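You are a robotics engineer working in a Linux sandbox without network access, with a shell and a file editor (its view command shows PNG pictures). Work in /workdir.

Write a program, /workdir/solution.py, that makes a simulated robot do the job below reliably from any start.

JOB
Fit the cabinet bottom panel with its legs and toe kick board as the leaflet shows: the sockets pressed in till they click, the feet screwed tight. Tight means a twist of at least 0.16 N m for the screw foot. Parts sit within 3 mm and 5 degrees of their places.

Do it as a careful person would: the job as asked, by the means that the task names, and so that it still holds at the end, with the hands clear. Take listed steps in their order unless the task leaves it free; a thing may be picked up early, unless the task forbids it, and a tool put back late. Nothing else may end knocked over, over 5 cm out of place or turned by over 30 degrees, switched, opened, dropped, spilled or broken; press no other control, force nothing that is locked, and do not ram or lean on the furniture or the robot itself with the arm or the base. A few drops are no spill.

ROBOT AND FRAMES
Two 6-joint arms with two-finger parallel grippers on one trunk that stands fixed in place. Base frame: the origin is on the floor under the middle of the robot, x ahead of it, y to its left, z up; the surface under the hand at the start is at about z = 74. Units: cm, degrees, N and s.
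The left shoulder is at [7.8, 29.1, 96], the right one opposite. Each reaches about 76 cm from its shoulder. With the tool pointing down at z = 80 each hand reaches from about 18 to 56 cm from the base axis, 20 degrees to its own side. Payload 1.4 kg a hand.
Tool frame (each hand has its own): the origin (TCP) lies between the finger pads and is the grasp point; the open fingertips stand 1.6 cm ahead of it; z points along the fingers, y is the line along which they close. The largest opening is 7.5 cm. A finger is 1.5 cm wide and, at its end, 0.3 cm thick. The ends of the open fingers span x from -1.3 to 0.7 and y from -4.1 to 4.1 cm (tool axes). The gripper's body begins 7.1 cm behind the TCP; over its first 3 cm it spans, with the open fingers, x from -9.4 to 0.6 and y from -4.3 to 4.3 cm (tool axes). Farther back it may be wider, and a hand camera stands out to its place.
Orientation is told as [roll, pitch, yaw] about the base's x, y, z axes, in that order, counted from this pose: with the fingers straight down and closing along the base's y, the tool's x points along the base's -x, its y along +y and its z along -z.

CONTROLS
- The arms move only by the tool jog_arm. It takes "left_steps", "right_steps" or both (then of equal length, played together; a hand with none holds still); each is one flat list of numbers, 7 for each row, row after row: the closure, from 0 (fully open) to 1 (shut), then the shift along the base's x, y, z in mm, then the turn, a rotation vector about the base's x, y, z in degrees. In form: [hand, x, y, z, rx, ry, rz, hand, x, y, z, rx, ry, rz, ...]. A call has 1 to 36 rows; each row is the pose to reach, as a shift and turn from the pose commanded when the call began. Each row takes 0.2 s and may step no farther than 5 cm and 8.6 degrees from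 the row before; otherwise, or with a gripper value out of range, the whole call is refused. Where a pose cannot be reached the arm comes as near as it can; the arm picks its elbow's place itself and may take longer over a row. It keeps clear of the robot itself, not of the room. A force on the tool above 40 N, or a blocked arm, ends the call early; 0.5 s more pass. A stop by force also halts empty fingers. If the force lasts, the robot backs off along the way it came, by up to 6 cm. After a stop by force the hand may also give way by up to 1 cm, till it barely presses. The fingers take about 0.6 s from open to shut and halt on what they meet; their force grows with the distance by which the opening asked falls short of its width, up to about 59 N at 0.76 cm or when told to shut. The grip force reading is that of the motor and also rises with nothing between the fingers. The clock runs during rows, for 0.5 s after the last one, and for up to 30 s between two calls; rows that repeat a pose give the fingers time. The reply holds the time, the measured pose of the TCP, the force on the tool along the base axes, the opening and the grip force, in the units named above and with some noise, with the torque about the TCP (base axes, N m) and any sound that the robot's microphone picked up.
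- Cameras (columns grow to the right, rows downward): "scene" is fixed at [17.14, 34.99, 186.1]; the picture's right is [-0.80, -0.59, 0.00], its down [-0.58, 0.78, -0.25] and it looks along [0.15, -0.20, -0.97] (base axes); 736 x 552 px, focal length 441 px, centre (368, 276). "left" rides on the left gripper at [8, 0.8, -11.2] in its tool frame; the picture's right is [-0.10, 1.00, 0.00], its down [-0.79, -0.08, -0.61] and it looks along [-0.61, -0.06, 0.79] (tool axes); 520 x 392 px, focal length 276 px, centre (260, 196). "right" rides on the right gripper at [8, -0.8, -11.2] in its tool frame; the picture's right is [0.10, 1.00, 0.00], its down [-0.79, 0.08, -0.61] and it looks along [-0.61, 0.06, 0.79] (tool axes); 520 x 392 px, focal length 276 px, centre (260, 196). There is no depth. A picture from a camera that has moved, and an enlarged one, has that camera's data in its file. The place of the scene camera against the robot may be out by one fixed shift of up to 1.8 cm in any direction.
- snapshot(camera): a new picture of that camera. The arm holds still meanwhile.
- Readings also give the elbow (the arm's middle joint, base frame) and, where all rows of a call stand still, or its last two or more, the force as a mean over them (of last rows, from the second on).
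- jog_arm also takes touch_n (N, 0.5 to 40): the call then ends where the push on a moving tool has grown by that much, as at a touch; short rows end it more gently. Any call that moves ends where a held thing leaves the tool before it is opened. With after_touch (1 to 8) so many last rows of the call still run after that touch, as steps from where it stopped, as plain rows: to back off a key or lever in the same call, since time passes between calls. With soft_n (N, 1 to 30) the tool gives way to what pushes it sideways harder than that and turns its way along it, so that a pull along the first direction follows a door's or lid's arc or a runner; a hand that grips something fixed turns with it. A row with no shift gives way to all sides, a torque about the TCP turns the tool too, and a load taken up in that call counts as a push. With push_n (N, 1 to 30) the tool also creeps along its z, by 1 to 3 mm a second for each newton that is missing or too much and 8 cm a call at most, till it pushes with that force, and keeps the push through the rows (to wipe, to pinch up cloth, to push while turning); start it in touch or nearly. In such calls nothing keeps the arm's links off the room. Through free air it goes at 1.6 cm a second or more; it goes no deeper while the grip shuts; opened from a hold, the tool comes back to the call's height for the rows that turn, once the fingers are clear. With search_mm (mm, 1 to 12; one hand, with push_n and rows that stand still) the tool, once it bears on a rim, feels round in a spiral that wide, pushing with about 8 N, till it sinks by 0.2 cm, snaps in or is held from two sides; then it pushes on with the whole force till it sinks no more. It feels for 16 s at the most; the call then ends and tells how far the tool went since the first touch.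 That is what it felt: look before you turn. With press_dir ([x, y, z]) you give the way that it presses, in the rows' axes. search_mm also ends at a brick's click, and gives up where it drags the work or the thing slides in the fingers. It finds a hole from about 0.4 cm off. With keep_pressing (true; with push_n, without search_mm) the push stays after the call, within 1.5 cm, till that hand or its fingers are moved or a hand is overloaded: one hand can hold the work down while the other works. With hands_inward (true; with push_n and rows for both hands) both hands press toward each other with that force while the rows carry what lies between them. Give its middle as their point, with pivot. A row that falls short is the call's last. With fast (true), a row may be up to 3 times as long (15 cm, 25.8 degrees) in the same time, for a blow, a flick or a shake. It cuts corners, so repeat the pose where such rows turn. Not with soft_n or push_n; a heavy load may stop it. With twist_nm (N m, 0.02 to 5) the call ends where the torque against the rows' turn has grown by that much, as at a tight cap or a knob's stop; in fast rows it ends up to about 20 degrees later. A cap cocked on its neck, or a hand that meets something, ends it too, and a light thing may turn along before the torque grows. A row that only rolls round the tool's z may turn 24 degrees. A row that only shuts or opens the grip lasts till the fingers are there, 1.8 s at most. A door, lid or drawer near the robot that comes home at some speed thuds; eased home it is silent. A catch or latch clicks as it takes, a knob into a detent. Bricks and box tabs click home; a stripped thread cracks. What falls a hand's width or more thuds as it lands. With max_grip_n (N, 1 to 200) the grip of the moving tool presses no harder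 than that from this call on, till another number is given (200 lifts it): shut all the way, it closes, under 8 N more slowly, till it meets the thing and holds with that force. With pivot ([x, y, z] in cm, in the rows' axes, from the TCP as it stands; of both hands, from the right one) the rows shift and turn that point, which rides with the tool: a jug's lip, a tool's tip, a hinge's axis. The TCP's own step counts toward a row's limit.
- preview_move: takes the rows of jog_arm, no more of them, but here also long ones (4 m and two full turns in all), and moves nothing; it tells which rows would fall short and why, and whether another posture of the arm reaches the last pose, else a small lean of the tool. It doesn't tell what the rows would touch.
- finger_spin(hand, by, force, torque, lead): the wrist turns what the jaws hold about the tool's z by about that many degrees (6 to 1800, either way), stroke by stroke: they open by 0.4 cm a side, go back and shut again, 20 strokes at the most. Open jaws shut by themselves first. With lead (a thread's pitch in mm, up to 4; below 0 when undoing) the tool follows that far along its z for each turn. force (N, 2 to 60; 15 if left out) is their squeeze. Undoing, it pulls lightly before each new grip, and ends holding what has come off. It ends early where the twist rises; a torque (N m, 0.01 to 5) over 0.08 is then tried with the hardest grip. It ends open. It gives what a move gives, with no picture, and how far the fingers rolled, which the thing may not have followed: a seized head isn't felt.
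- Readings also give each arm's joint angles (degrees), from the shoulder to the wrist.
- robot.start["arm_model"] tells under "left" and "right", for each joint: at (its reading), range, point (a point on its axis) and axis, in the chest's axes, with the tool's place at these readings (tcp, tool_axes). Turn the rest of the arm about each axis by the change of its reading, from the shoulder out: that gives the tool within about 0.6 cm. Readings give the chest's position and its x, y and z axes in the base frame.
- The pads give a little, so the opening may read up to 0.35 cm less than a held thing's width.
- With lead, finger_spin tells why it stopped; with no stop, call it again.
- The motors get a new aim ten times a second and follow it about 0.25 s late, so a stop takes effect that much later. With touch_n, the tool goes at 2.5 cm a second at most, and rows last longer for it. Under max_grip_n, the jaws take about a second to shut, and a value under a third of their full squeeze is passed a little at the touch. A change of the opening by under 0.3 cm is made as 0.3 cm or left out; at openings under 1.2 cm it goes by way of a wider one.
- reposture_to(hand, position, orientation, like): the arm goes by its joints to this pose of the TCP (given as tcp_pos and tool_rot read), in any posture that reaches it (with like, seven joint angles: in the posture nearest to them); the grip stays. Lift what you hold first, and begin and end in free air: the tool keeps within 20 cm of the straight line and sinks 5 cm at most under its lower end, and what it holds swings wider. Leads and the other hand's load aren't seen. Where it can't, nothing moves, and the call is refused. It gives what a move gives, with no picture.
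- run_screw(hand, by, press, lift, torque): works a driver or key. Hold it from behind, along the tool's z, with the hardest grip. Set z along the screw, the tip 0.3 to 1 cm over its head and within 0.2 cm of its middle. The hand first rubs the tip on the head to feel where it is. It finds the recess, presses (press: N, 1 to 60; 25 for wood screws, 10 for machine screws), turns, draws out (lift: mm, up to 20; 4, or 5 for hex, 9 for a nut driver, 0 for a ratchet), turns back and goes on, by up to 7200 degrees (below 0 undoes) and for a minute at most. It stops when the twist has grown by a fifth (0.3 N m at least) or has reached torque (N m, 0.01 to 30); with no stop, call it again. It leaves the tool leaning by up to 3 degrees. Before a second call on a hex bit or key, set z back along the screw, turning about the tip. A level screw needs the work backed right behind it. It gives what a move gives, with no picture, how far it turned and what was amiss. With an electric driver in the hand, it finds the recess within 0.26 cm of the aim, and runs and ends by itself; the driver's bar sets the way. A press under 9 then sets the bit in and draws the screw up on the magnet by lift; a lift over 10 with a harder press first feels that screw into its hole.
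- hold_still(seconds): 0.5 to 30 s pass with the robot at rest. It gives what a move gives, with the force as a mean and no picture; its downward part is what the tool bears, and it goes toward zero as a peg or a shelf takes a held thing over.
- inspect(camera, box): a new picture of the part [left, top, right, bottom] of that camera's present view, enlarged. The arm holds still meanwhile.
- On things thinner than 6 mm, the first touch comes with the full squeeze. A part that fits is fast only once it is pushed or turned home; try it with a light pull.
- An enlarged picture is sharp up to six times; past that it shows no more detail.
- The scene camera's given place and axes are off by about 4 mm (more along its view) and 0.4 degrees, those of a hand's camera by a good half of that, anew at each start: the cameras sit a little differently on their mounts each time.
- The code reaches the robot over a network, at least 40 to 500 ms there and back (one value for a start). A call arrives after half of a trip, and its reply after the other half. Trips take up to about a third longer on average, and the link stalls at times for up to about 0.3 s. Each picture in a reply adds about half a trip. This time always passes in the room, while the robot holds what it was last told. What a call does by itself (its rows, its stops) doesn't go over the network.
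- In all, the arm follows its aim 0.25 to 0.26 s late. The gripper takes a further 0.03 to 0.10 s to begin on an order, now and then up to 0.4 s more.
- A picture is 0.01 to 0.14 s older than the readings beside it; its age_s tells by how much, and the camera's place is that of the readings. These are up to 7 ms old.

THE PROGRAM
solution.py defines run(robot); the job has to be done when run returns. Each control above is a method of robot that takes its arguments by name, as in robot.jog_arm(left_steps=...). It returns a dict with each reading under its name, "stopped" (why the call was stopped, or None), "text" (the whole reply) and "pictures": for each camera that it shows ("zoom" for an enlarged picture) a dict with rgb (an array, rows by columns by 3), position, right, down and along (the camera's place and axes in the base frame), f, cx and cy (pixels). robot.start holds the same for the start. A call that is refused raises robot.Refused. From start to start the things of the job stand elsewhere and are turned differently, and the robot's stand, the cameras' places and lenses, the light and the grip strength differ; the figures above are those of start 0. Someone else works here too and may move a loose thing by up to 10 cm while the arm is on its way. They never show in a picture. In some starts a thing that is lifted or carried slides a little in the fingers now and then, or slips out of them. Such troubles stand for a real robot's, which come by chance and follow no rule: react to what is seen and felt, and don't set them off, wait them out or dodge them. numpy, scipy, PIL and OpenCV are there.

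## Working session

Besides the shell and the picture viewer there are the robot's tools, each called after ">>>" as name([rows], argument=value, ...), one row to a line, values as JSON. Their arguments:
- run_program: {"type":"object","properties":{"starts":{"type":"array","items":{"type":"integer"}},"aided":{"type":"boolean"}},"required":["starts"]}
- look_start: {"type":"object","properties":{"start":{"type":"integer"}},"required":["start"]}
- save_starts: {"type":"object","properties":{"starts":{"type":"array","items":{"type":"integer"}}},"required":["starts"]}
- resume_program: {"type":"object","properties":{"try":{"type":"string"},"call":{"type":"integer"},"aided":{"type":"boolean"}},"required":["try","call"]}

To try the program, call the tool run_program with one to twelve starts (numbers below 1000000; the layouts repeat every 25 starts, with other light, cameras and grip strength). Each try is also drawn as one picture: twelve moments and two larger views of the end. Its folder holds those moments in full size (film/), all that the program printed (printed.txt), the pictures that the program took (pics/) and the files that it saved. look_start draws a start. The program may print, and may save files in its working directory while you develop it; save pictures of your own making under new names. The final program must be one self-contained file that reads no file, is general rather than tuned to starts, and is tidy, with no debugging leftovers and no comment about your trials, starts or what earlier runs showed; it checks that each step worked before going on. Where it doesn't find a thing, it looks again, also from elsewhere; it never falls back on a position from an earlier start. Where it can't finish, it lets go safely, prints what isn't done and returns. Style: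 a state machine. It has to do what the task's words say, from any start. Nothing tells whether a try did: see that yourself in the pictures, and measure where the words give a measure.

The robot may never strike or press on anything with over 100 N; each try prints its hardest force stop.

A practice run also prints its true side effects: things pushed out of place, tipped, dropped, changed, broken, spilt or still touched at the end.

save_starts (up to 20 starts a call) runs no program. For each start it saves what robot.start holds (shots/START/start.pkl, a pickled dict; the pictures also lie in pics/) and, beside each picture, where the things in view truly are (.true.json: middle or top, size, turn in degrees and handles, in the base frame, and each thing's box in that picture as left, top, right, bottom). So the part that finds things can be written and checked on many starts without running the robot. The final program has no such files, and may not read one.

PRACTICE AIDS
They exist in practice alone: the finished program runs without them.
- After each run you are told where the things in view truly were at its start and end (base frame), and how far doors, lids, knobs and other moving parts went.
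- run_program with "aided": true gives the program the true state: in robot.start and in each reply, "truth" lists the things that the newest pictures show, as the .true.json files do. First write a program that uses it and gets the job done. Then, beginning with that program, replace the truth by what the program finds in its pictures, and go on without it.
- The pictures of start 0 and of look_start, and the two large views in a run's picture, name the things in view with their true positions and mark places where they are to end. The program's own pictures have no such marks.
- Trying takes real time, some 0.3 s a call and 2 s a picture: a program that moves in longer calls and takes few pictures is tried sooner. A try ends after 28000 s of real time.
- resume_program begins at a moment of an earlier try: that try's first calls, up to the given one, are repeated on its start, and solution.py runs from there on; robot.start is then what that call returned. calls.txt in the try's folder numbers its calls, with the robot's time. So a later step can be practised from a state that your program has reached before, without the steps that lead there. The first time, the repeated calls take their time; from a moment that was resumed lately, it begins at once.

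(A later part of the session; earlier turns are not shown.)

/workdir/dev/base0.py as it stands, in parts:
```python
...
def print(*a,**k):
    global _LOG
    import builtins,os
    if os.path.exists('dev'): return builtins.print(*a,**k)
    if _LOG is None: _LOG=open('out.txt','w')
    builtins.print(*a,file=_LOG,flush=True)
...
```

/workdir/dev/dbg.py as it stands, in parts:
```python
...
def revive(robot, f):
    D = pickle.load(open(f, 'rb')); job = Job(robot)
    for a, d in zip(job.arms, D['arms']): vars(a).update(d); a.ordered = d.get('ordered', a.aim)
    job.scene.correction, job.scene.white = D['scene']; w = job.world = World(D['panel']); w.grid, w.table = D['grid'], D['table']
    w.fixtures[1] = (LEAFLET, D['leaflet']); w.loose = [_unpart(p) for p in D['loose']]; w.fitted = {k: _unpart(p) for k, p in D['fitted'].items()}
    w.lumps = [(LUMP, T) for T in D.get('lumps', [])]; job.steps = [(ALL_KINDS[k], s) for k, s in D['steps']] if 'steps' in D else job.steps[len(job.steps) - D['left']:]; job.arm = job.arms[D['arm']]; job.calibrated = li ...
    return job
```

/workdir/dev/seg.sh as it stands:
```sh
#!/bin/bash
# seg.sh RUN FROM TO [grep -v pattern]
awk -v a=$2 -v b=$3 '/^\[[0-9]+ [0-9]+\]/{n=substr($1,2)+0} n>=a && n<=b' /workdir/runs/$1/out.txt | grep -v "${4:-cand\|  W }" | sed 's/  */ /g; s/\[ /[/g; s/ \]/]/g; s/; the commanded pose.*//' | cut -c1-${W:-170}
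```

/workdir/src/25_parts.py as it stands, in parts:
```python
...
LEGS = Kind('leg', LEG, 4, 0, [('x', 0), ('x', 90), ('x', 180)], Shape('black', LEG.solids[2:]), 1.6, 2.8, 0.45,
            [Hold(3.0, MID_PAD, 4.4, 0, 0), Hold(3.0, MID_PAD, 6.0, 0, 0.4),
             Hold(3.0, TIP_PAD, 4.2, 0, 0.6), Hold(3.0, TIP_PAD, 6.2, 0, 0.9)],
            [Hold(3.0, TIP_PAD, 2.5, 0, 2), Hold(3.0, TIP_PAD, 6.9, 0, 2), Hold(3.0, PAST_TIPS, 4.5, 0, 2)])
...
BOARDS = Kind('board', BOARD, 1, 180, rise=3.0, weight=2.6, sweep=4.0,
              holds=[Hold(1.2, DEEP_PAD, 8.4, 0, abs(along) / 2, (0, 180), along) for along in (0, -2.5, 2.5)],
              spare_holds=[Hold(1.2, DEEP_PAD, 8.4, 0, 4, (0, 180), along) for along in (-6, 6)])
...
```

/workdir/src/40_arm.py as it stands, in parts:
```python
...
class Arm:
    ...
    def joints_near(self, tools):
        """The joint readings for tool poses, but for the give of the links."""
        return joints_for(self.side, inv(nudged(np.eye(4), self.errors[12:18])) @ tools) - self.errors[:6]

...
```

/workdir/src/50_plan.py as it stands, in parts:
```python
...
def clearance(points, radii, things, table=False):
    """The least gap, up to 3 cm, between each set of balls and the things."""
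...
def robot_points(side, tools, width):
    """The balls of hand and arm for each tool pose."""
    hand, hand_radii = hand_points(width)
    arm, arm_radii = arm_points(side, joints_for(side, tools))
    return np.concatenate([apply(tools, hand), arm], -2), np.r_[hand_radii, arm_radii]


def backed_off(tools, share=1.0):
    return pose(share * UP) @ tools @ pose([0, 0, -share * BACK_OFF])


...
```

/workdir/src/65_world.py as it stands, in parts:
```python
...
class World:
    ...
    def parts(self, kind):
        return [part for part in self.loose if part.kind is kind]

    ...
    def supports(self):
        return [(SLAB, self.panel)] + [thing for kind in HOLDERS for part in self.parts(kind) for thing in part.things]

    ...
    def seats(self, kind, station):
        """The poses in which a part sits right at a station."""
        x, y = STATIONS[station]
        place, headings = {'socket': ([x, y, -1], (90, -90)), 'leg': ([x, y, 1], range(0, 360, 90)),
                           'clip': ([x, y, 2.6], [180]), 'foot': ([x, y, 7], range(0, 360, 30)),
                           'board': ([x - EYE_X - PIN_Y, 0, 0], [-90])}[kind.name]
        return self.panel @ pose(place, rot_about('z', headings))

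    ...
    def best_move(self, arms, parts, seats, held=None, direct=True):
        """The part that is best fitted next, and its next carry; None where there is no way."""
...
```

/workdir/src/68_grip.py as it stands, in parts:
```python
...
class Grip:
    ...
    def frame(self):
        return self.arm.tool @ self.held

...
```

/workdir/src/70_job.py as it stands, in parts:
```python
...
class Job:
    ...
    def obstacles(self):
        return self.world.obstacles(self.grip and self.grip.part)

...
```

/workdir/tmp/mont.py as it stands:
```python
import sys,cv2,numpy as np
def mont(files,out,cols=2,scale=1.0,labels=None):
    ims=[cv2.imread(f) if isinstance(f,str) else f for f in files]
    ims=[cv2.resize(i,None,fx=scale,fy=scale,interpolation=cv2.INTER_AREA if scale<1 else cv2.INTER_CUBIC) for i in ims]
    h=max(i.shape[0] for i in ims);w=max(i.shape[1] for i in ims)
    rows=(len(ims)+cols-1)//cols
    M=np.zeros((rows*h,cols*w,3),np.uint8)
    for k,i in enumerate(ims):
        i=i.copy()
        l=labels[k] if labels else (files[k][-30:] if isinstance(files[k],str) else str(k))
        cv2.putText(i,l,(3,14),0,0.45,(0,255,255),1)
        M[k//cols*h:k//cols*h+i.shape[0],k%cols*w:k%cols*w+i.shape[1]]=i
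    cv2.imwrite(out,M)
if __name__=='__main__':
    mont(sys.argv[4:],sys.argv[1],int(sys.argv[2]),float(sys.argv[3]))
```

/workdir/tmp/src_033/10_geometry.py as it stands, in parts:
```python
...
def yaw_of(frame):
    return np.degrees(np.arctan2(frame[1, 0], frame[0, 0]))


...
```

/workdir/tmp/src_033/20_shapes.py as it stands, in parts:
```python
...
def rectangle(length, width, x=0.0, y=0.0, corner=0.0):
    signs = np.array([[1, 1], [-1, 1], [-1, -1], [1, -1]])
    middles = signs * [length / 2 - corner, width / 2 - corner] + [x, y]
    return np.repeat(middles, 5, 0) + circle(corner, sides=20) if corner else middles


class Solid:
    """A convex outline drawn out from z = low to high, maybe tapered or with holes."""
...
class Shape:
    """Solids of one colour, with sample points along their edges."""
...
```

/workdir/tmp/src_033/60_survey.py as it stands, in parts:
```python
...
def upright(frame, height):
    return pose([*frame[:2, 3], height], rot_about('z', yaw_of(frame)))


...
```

View /workdir/tmp/m.png

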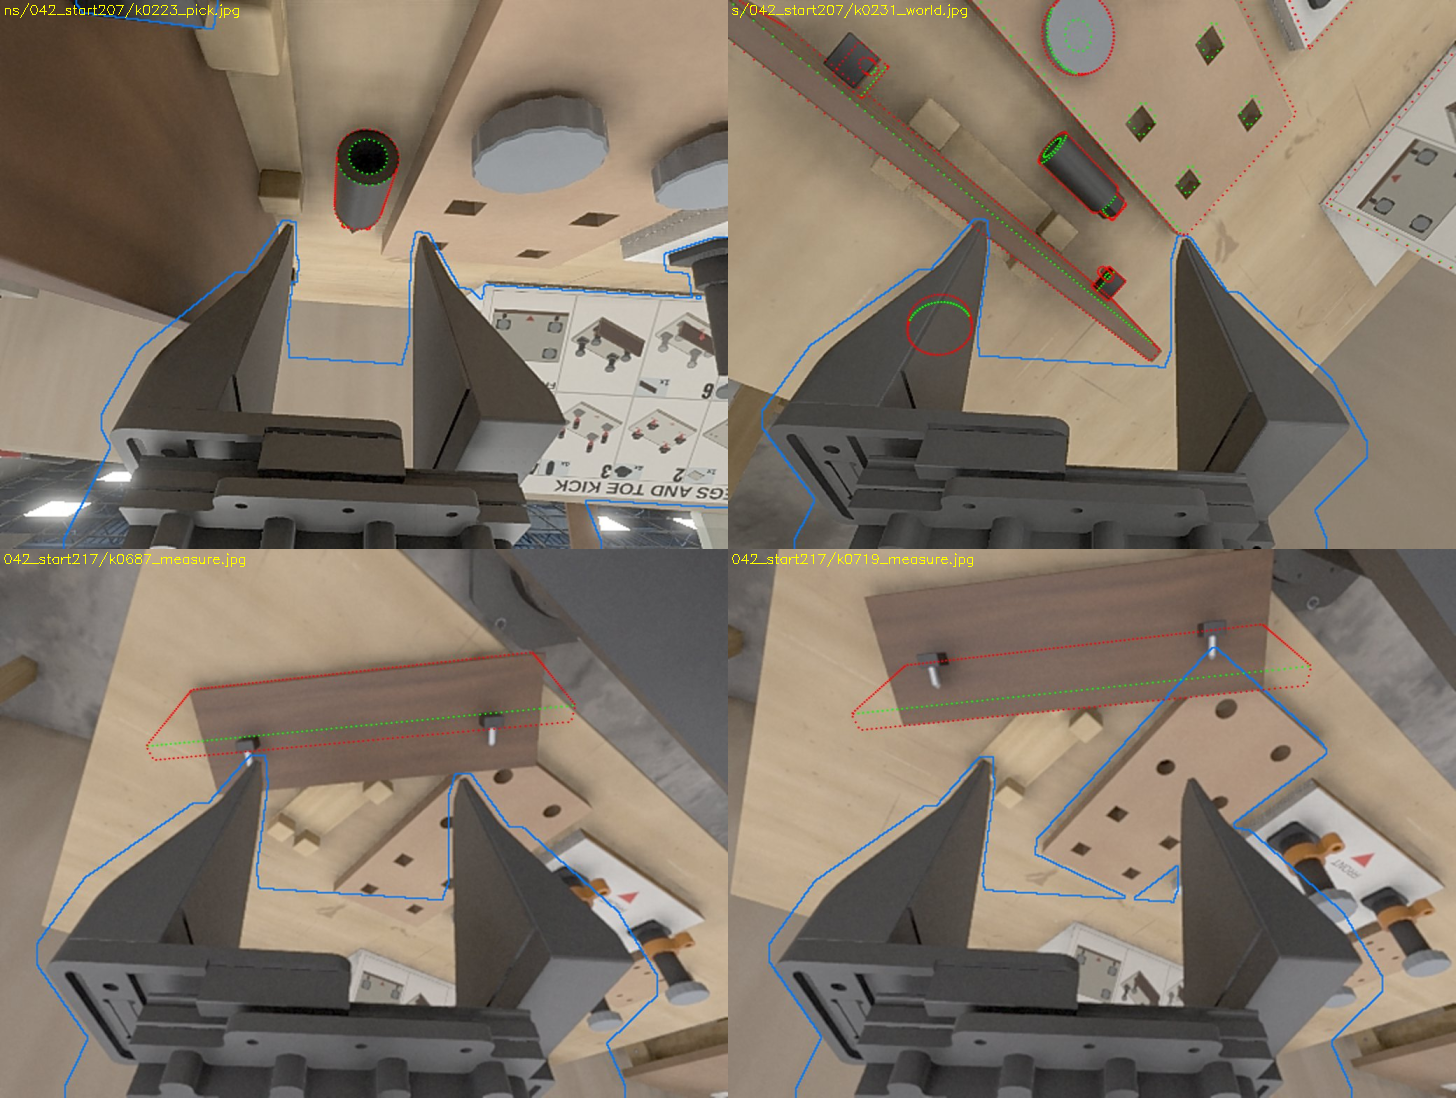

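```bash
cd /workdir; cat dev/lib.py; grep -n "^22[2-6]\|^ *22[2-6]" runs/042_start207/calls.txt | cut -c1-700
```

```text
import os,glob,json,pickle,sys,time
os.chdir('/workdir'); sys.path.insert(0,'tmp')
for _f in sorted(glob.glob('src/*.py')): exec(compile(open(_f).read(),_f,'exec'))
np.set_printoptions(precision=2,suppress=True,linewidth=170)
from mont import mont
def load(f):
    d=json.load(open(f[:-4]+'.json')); d['rgb']=cv2.imread(f)[...,::-1].copy(); return d
def guess_white(rgb):
    im=rgb.reshape(-1,3).astype(float)+1; a=np.log(im[:,0]/im[:,1]);b=np.log(im[:,2]/im[:,1])
    wood=(b<-.2)&(b>-.55)&(a>.02)&(a<.25)&(im.mean(1)>55)
    return np.percentile(im[wood],60,axis=0)/(np.exp([.18,0,-.33])*.70)
def overlay(view,items,k=2,box=None,gam=.6,hidden=None):
    im=(255*(view.rgb/255)**gam).astype('uint8')[...,::-1].copy()
    if hidden is not None: im[hidden>0,0]=160
    o=np.zeros(2)
    if box is not None:
        o=np.array(box[:2],int); im=cv2.warpAffine(im,np.float32([[1,0,-o[0]],[0,1,-o[1]]]),(int(box[2]-box[0]),int(box[3]-box[1])))
    im=cv2.resize(im,None,fx=k,fy=k,interpolation=cv2.INTER_CUBIC)
    for sh,T in items:
        P,_,ol=sh.seen_from(apply(inv(T),view.eye))
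        for p,s in zip((view.project(apply(T,P))-o)*k-.5,ol):
            if abs(p).max()<5000: cv2.circle(im,tuple(int(x) for x in p*8),7,(0,0,255) if s else (0,255,0),-1,cv2.LINE_AA,3)
    return im
def crop(view,sh,T,size=380,pad=1.25,**k):
    uv=view.project(apply(T,sh.corners)); c=(uv.min(0)+uv.max(0))/2; r=int(np.ptp(uv,axis=0).max()*pad/2)+2
    c=c.astype(int); return cv2.resize(overlay(view,[(sh,T)],size/(2*r),[c[0]-r,c[1]-r,c[0]+r,c[1]+r],**k),(size,size))
exec(open('dev/dbg.py').read())
222:222 556.7 s jog_arm
223:223 557.2 s snapshot
224:224 559.7 s jog_arm
225:225 561.2 s jog_arm
226:226 563.4 s jog_arm
```

```bash
cd /workdir; cat > dev/off.py <<'E'
exec(open('dev/lib.py').read()); exec(open('dev/guard.py').read())
class Dummy:
    Refused=RuntimeError
    start={h+k:v for h in('left','right') for k,v in (('_tool_rot',[0,0,0]),('_tcp_pos',[30,0,100]),('_grip_width',7.5),('_wrist_torque',[0,0,0]))}
def job_at(run,n): return revive(Dummy(),'/workdir/runs/%s/s%04d_J.pkl'%(run,n))
NAMES={id(v):n for n,v in list(globals().items()) if isinstance(v,Shape)}
E
python - <<'E'
exec(open('dev/off.py').read())
j=job_at('042_start207',231); w=j.world
for p in w.loose: print(p.kind.name,p.frame[:3,3],'%.0f'%yaw_of(p.frame))
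print('panel',w.panel[:3,3])
leg=w.parts(LEGS)[0]
t=time.time(); part,move=w.best_move(j.arms,[leg],w.seats(LEGS,3)); print(time.time()-t,move.hold,move.cost)
tool=part.frame@move.grip; print(tool, move.arm.joints_near(tool), move.arm.joints_near(backed_off(tool)))
P,R=robot_points(move.arm.side,tool[None],move.hold.width+move.hold.play)
for s,f in w.supports()+w.obstacles(part).others: 
    g=clearance(P,R,[(s,f)])
    if g<3: print(NAMES.get(id(s)),g)
b=w.parts(BOARDS)[0]
RACK=Shape('wood',[Solid(rectangle(14,6),0,2.4)])
print('rack',clearance(P,R,[(RACK,upright(b.frame,74))]))
E
```

```text
board [ 39.81 -32.46  74.05] -0
leg holder [ 40.72 -15.34  74.04] -0
socket holder [46.85 38.   73.79] -0
clip [30.6  33.35 73.91] 100
clip [23.19 43.81 73.94] -91
foot [ 36.72 -19.6   74.14] 3
foot [ 42.76 -41.86  74.02] -1
foot [ 36.86 -11.74  74.13] -7
foot [ 24.9  -12.34  74.22] 0
leg [ 48.18 -25.76  75.43] -89
panel [40.59 10.84 75.8 ]
5.728737831115723 Hold(width=3.0, pad=(-0.15, 0.9), height=6.2, floor=0, cost=0.9, headings=None, along=0, play=1.8) 11.500843762589039
[[ -0.79  -0.02   0.61  41.31]
 [ -0.01   1.     0.01 -25.87]
 [ -0.61  -0.    -0.79  76.01]
 [  0.     0.     0.     1.  ]] [  6.73  21.41 147.08 -28.62  92.58   5.94] [  7.57   0.07 152.07 -12.23  93.09   6.61]
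LEG_HOLDER [0.17]
BOARD [0.56]
BRACKETS [0.83]
PINS [1.66]
None [0.77]
rack [0.43]
```

```bash
cd /workdir; for f in runs/0{2[2-9],3[0-3],42}_start*/out.txt; do awk -v f=$(basename $(dirname $f)) '/ move /{k=$4} /== CARRY/{c++} /SETBACK.*(left the tool|not in the fingers)/{s=s" "k"@"c} /SLID/{d++} END{if(c>8)printf "%s carries %d slid %d slips%s | ", f, c, d, s}' $f; done | fold -w 200; echo; cat dev/mock.py | head -50; cat src/00_head.py
```

```text
022_start0 carries 17 slid 0 slips | 022_start1 carries 16 slid 0 slips | 022_start2 carries 24 slid 0 slips | 022_start6 carries 20 slid 0 slips board@19 | 024_start11 carries 18 slid 0 slips | 024_s
tart3 carries 27 slid 0 slips foot@26 | 024_start4 carries 15 slid 0 slips | 024_start5 carries 38 slid 0 slips | 024_start7 carries 46 slid 0 slips | 024_start8 carries 23 slid 0 slips | 024_start9 c
arries 37 slid 0 slips | 025_start0 carries 10 slid 1 slips | 025_start1 carries 10 slid 1 slips | 025_start12 carries 15 slid 4 slips | 025_start13 carries 11 slid 1 slips | 025_start14 carries 10 sl
id 3 slips | 025_start2 carries 13 slid 0 slips | 025_start4 carries 10 slid 3 slips | 025_start6 carries 15 slid 26 slips | 031_start103 carries 21 slid 9 slips | 031_start105 carries 25 slid 3 slips
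 | 031_start107 carries 19 slid 2 slips | 031_start109 carries 16 slid 0 slips | 031_start110 carries 16 slid 1 slips | 031_start111 carries 16 slid 3 slips | 031_start115 carries 16 slid 1 slips | 03
1_start116 carries 16 slid 0 slips | 031_start118 carries 17 slid 2 slips | 033_start152 carries 21 slid 5 slips | 033_start154 carries 16 slid 1 slips | 033_start156 carries 17 slid 2 slips | 033_sta
rt158 carries 16 slid 1 slips | 033_start162 carries 22 slid 4 slips | 033_start163 carries 16 slid 2 slips | 033_start164 carries 19 slid 2 slips | 033_start45 carries 23 slid 5 slips | 033_start46 c
arries 18 slid 0 slips | 033_start47 carries 23 slid 3 slips | 033_start48 carries 16 slid 0 slips | 033_start49 carries 18 slid 1 slips | 042_start200 carries 19 slid 4 slips | 042_start201 carries 1
6 slid 0 slips | 042_start203 carries 21 slid 7 slips | 042_start205 carries 18 slid 2 slips | 042_start207 carries 9 slid 2 slips | 042_start209 carries 16 slid 0 slips | 042_start210 carries 16 slid
 1 slips | 042_start211 carries 16 slid 0 slips | 042_start215 carries 16 slid 0 slips | 042_start216 carries 16 slid 0 slips | 042_start217 carries 16 slid 1 slips board@16 | 042_start218 carries 16 
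slid 0 slips | 
# kinematic mock: mock.py STASH SEED FAILRATE
exec(open('dev/lib.py').read())
rng=np.random.default_rng(int(sys.argv[2])); RATE=float(sys.argv[3]); LOG=[]
def bad(k=1): return rng.random()<RATE*k
def debug(*a): LOG.append(' '.join(map(str,a)))
class Mock:
    class Refused(Exception): pass
    def __init__(s):
        s.T={n:linkage(sd,joints_for(sd,pose([8,55*sd,100],tool_axes(85*sd))))[0] for n,sd in(('left',1),('right',-1))}; s.w={'left':7.5,'right':7.5}; s.start=s.reply(); s.snap=False; s.tw=0.1
    def reply(s,**k):
        d=dict(stopped=None,text='',**k)
        for n,T in s.T.items():
            d[n+'_tcp_pos']=T[:3,3]; d[n+'_tool_rot']=Rotation.from_matrix(T[:3,:3]@FINGERS_DOWN).as_euler('xyz',degrees=True); d[n+'_grip_width']=s.w[n]; d[n+'_wrist_torque']=[0,0,getattr(s,'tw',0)]
        return d
    def jog_arm(s,**k):
        n='left' if 'left_steps' in k else 'right'; R=np.array(k[n+'_steps']).reshape(-1,7); assert len(R)<=36
        lim=3 if k.get('fast') else 1; prev=np.zeros(7)
        for r in R:
            assert norm(r[1:4]-prev[1:4])<=50*lim and norm(rotvec(rot(r[4:])@rot(prev[4:]).T))<=8.6*lim,(r,prev); prev=r
        s.T[n]=nudged(s.T[n],np.r_[R[-1,1:4]/10,R[-1,4:]]); w=7.5*(1-R[-1,0])
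        if R[-1,0]==1: w=(0 if bad(.1) else s.w[n] if s.w[n]<.1 else (FEET.holds[0] if J.part in J.world.fitted.values() else J.move.hold).width-.1)
        s.w[n]=w; d=s.reply(heard='snap' if s.snap else None); s.snap=False
        if bad(.05): d['stopped']='mock stop'
        elif bad(.05): d['text']='hand out of reach'
        if k.get('twist_nm') and rng.random()<.3: d['stopped']='twist'; s.tw=.5
        elif R[-1,0]<1: s.tw=.1
        return d
    def reposture_to(s,hand,position,orientation,like):
        s.T[hand]=pose(position,Rotation.from_euler('xyz',orientation,degrees=True).as_matrix()@FINGERS_DOWN); return s.reply()
    def pic(s,camera):
        C=pose([17,35,186],np.array([[-.8,-.59,0],[-.58,.78,-.25],[.15,-.2,-.97]]).T) if camera=='scene' else s.T[camera]@camera_in_tool(1 if camera=='left' else -1)
        h,w,f=(552,736,441) if camera=='scene' else (392,520,276)
        return dict(rgb=np.full((h,w,3),128,'uint8'),position=C[:3,3],right=C[:3,0],down=C[:3,1],along=C[:3,2],f=f,cx=w/2,cy=h/2)
    def snapshot(s,camera): return s.reply(pictures={camera:s.pic(camera)})
    def inspect(s,camera,box): return s.reply(pictures={'zoom':s.pic(camera)})
M=Mock()
def fit(view,shape,frame,spread,hidden=None,reach=.5,axes=None,expected=None):
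    if bad(.5): return Fit(frame,np.eye(6),.1,1,.1)
    return Fit(nudged(frame,rng.normal(size=6)*np.minimum(spread,1)*(.03+bad()*.5)),100*np.eye(6),.9,1,.9)
def match(view,shape,frame,reach,hidden): return (.1 if bad(.5) else .9),np.zeros(2)
def best_match(view,shape,frames,reach,hidden): return frames[0 if len(frames)>30 else len(frames)//2],(.1 if bad(.5) else .9)
_aim=Arm.aim_for
def aim_for(self,tool,force,point):
    if force[2]<-20 and not bad(2): M.snap=True
    return _aim(self,shifted(tool,UP*.6*(force[2]<-1.9 and bad())),force*0,point)
_press=Grip.press
def press(self,height,force,rows=4,place=None):
    if force>=3 and force==self.entry.force and not bad(3): height=min(height,self.entry.inside-.15)
    return _press(self,height,force,rows,place)
Grip.press=press
"""Fits the cabinet bottom panel with its sockets, legs, clips, feet and toe kick board.

Units: cm, degrees, N.  Poses are 4 x 4 matrices in the base frame.
"""
import itertools
from collections import namedtuple
from enum import Enum

import cv2
import numpy as np
from scipy.ndimage import map_coordinates
from scipy.optimize import least_squares
from scipy.spatial import ConvexHull
from scipy.spatial.transform import Rotation

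TABLE_Z = 74.0
PANEL_Z = TABLE_Z + 1.8
UP = np.array([0.0, 0.0, 1.0])
```

```bash
cd /workdir; W=170 dev/seg.sh 042_start203 165 215 'cand\|  W [^l]\|W leg holder\|panel\|dips\|inhand\|==\|missing'| head -34; W=170 dev/seg.sh 042_start200 262 268 'cand\|  W \|==' ; python tmp/mont.py tmp/m.png 2 0.6 runs/042_start203/k0168_pick.jpg runs/042_start203/k0193_pick.jpg; ls runs/042_start203/k0[12]*pick*| tr '\n' ' '
```

```text
[166 357] seen [0.41 0.31 -0.37 -10.63 -1.43 -8.9] 0.72 1.00 0.86 
[166 357] move leg [45.89 -32.81 75.82] lean 79 False right (3.0, (-0.5, 0.1), 4.4, 0) tilt 11 cost 6.6 False [39.34 0.91 76.98]
[169 374] seen [-0. -0.4 -0.22 -2.24 0.11 0.35] 0.78 0.69 0.81 
[170 376] grasp [0.39 0.4 1.16 0.68 -1.12 0.33] 4.85 [0.39 0.4 1.16 0.68 -1.12 0.33]
[170 376] SETBACK the fingers missed the leg
[177 385] W leg [59.93 -34.05 75.23] yaw 38 lean 90 False
[177 385] W leg [46.01 -33.05 75.48] yaw 5 lean 90 False
[177 385] move leg [46.01 -33.05 75.48] lean 90 False right (3.0, (-0.15, 0.9), 4.2, 0) tilt 7 cost 7.9 False [42.87 3.07 77.29]
[179 398] seen [0.25 0.21 -0.54 -11.53 -1.11 -4.72] 0.76 1.00 0.86 
[179 398] move leg [45.94 -32.78 75.7] lean 78 False right (3.0, (-0.5, 0.1), 4.4, 0) tilt 4 cost 6.7 False [42.66 2.83 76.94]
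[182 415] seen [-0.04 -0.43 -0.14 -2.52 0.04 0.34] 0.74 0.75 0.85 
[183 418] grasp [0.13 0.19 1. 0.59 -0.61 0.17] 4.79 [0.13 0.19 1. 0.59 -0.61 0.17]
[183 418] SETBACK the fingers missed the leg
[190 427] W leg [59.93 -34.05 75.23] yaw 38 lean 90 False
[190 427] W leg [46.08 -33.04 75.5] yaw 6 lean 90 False
[190 427] move leg [46.08 -33.04 75.5] lean 90 False right (3.0, (-0.15, 0.9), 4.2, 0) tilt 7 cost 7.9 False [42.9 3.13 77.29]
[192 439] seen [0.27 0.18 -0.48 -11.05 -1.24 -4.58] 0.74 1.00 0.86 
[192 439] move leg [46.04 -32.81 75.75] lean 79 False right (3.0, (-0.5, 0.1), 4.4, 0) tilt 4 cost 6.7 False [42.7 2.89 76.96]
[194 452] seen [0.03 -0. 0.02 -0.09 0.01 0.04] 0.77 1.00 0.86 
[195 454] grasp [0.32 -0.18 1.87 -1. -0.66 -0.41] 4.77 [0.32 -0.18 1.87 -1. -0.66 -0.41]
[195 454] SETBACK the fingers missed the leg
[214 499] W leg [59.93 -34.05 75.23] yaw 38 lean 90 False
[214 499] W leg [46.12 -32.43 75.41] yaw 8 lean 90 False
[214 499] move leg [46.12 -32.43 75.41] lean 90 False right (3.0, (-0.15, 0.9), 4.2, 0) tilt 7 cost 8.0 False [42.76 3.17 77.29]
[263 558] panel [0.11 0.08 0.06 -0.18 0.05 0.1] 0.96 0.54 0.73 
[263 558] turn 0 -0.3 0.62 0.00
[263 558] verify 0.62 0.58 [33.34 19.79 79.2] 
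[263 558] move clip [25.24 14.86 74.71] lean 0 False left (4.0, (-0.15, 0.9), 0.8, 0.2) tilt 23 cost 11.6 False [33.53 43.31 74.]
[265 566] seen [-0.06 -0.16 0.05 -0.27 0.23 0.14] 0.97 0.91 0.88 
[266 568] grasp [0.51 0.17 1.65 0.2 -0.32 1.38] 5.73 [0.51 0.17 1.65 0.2 -0.32 1.38]
[266 568] SETBACK the fingers missed the clip
runs/042_start203/k0109_pick.jpg runs/042_start203/k0130_pick.jpg runs/042_start203/k0150_pick.jpg runs/042_start203/k0166_pick.jpg runs/042_start203/k0169_pick.jpg runs/042_start203/k0179_pick.jpg runs/042_start203/k0182_pick.jpg runs/042_start203/k0192_pick.jpg runs/042_start203/k0194_pick.jpg runs/042_start203/k0216_pick.jpg runs/042_start203/k0230_pick.jpg runs/042_start203/k0250_pick.jpg runs/042_start203/k0268_pick.jpg runs/042_start203/k0284_pick.jpg runs/042_start203/k0299_pick.jpg [ WARN:0@0.013] global loadsave.cpp:275 findDecoder imread_('runs/042_start203/k0168_pick.jpg'): can't open/read file: check file path/integrity
[ WARN:0@0.013] global loadsave.cpp:275 findDecoder imread_('runs/042_start203/k0193_pick.jpg'): can't open/read file: check file path/integrity
Traceback (most recent call last):
  File "/workdir/tmp/mont.py", line 15, in <module>
    mont(sys.argv[4:],sys.argv[1],int(sys.argv[2]),float(sys.argv[3]))
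    ~~~~^^^^^^^^^^^^^^^^^^^^^^^^^^^^^^^^^^^^^^^^^^^^^^^^^^^^^^^^^^^^^^
  File "/workdir/tmp/mont.py", line 4, in mont
    ims=[cv2.resize(i,None,fx=scale,fy=scale,interpolation=cv2.INTER_AREA if scale<1 else cv2.INTER_CUBIC) for i in ims]
         ~~~~~~~~~~^^^^^^^^^^^^^^^^^^^^^^^^^^^^^^^^^^^^^^^^^^^^^^^^^^^^^^^^^^^^^^^^^^^^^^^^^^^^^^^^^^^^^^^
cv2.error: OpenCV(4.12.0) /io/opencv/modules/imgproc/src/resize.cpp:4208: error: (-215:Assertion failed) !ssize.empty() in function 'resize'
```

View /workdir/tmp/m.png

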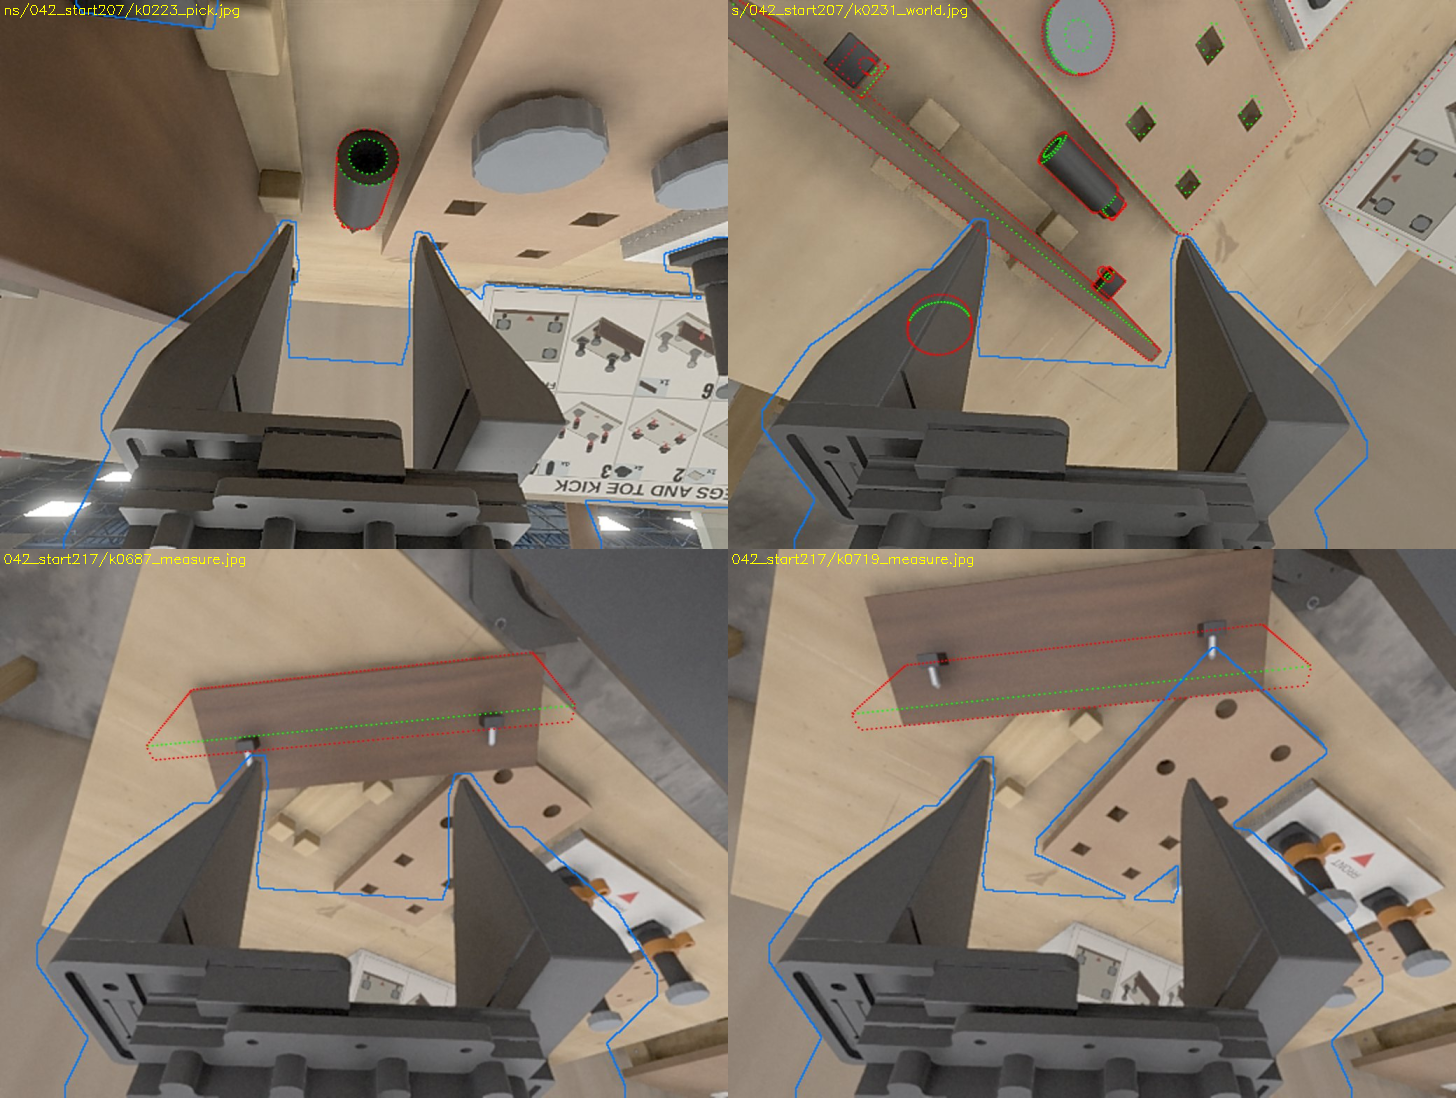

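```bash
cd /workdir; python tmp/mont.py tmp/m.png 3 0.45 runs/042_start203/k0169_pick.jpg runs/042_start203/k0216_pick.jpg runs/042_start200/k0265_pick.jpg;  W=170 dev/seg.sh 042_start203 215 222 'cand\|  W \|=='; W=170 dev/seg.sh 042_start200 268 285 'cand\|  W [^c]\|==\|panel'; grep -h SHORT runs/042_start2*/out.txt | cut -c1-260; grep -B3 SHORT runs/042_start209/out.txt | cut -c1-150
```

```text
[216 512] seen [0.34 -0.42 -0.23 -5.09 -0.69 -3.74] 0.88 0.62 0.82 
[218 516] grasp [0.07 0.06 0.05 0.33 -0.24 0.37] 2.87 [-0.03 0.02 -0.07 -0.01 -0.07 -0.01]
[219 518] lifted [-0.03 -0.17 -0.19 0.06 0.46 -0.18] F -1.5
[220 518] inhand [0.12 -0. -0.14 -6.7 -0.57 -1.38] tight 0.72 0.66 0.88 loose 0.87 SLID
[221 524] arrived [-0.13 0.17 0.18 0.41 -0.11 0.29] [45.62 52.15 61.71 56.17 100.85 66.85]
[222 524] inhand [0.05 -0.05 -0.06 0.07 0.19 0.01] tight 0.88 0.64 0.95 loose 1.00 SLID
[273 578] W clip [25.43 14.72 74.77] yaw -90 lean 0 False
[273 578] missing {}
[273 578] move clip [25.43 14.72 74.77] lean 0 False right (4.0, (-0.15, 0.9), 0.8, 0.2) tilt 19 cost 6.4 True [34.99 -1.22 78.4]
[278 600] seen [-0.16 0.17 -0.07 0.21 0.44 0.06] 0.96 0.89 0.90 
[280 604] grasp [-0.03 0.12 0.11 0.26 -0.27 -0.22] 3.84 [-0.03 0.09 0. -0.1 -0.14 -0.08]
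[281 605] lifted [0.03 0.01 -0.2 -0.09 0.09 0.16] F -0.9
[282 605] inhand [-0.11 0.03 0.16 0.31 -0.16 -0.12] tight 0.93 0.72 0.91 loose 0.93 
[283 610] arrived [-0. 0.06 -0.2 -0.21 0.31 0.26] [44.09 23.45 96.14 42.05 84.88 -11.87]
[284 610] inhand [-0. 0.03 -0.05 0.73 -0.29 0.01] tight 0.62 0.72 0.74 loose 0.64 
[284 610] mouth [0.02 0.14 0.] [0.12 0.32 -0.05 1.38 -0.77 -0.] 0.73 0.87 0.61
[284 610] off [-0.08 -0.15 2.34 0.49 -0.09 0.05] 
[199 414]   SHORT ['left hand out of reach, approached as far as the arm can: row 3 (row 3: joint 4 at its end (1 is at the shoulder); short by 1.3 cm and 1.0 degrees)'] [-16.99  -2.67  63.    87.1   75.06 -95.87] [-86.2    6.56  79.71  87.7   90.68  -2.08]
[197 384]   SHORT ['right hand out of reach, approached as far as the arm can: row 3 (row 3: joint 4 at its end (1 is at the shoulder); short by 2.6 cm and 4.0 degrees)'] [ 15.12 -11.05 138.1   53.6   88.92  19.67] [-86.14   8.59  80.91  87.71  90.43   2.66]
[197 407] == CHOOSE ('clip', 2)
[197 407]   move clip [24.03 33.81 74.79] lean 0 False left (4.0, (-0.15, 0.9), 0.8, 0.2) tilt 15 cost 2.4 True [35.29 20.58 78.4 ]
[197 407] == APPROACH ('clip', 2)
[199 414]   SHORT ['left hand out of reach, approached as far as the arm can: row 3 (row 3: joint 4 at its end (1 is at the shoulder); short by 1.3 cm
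```

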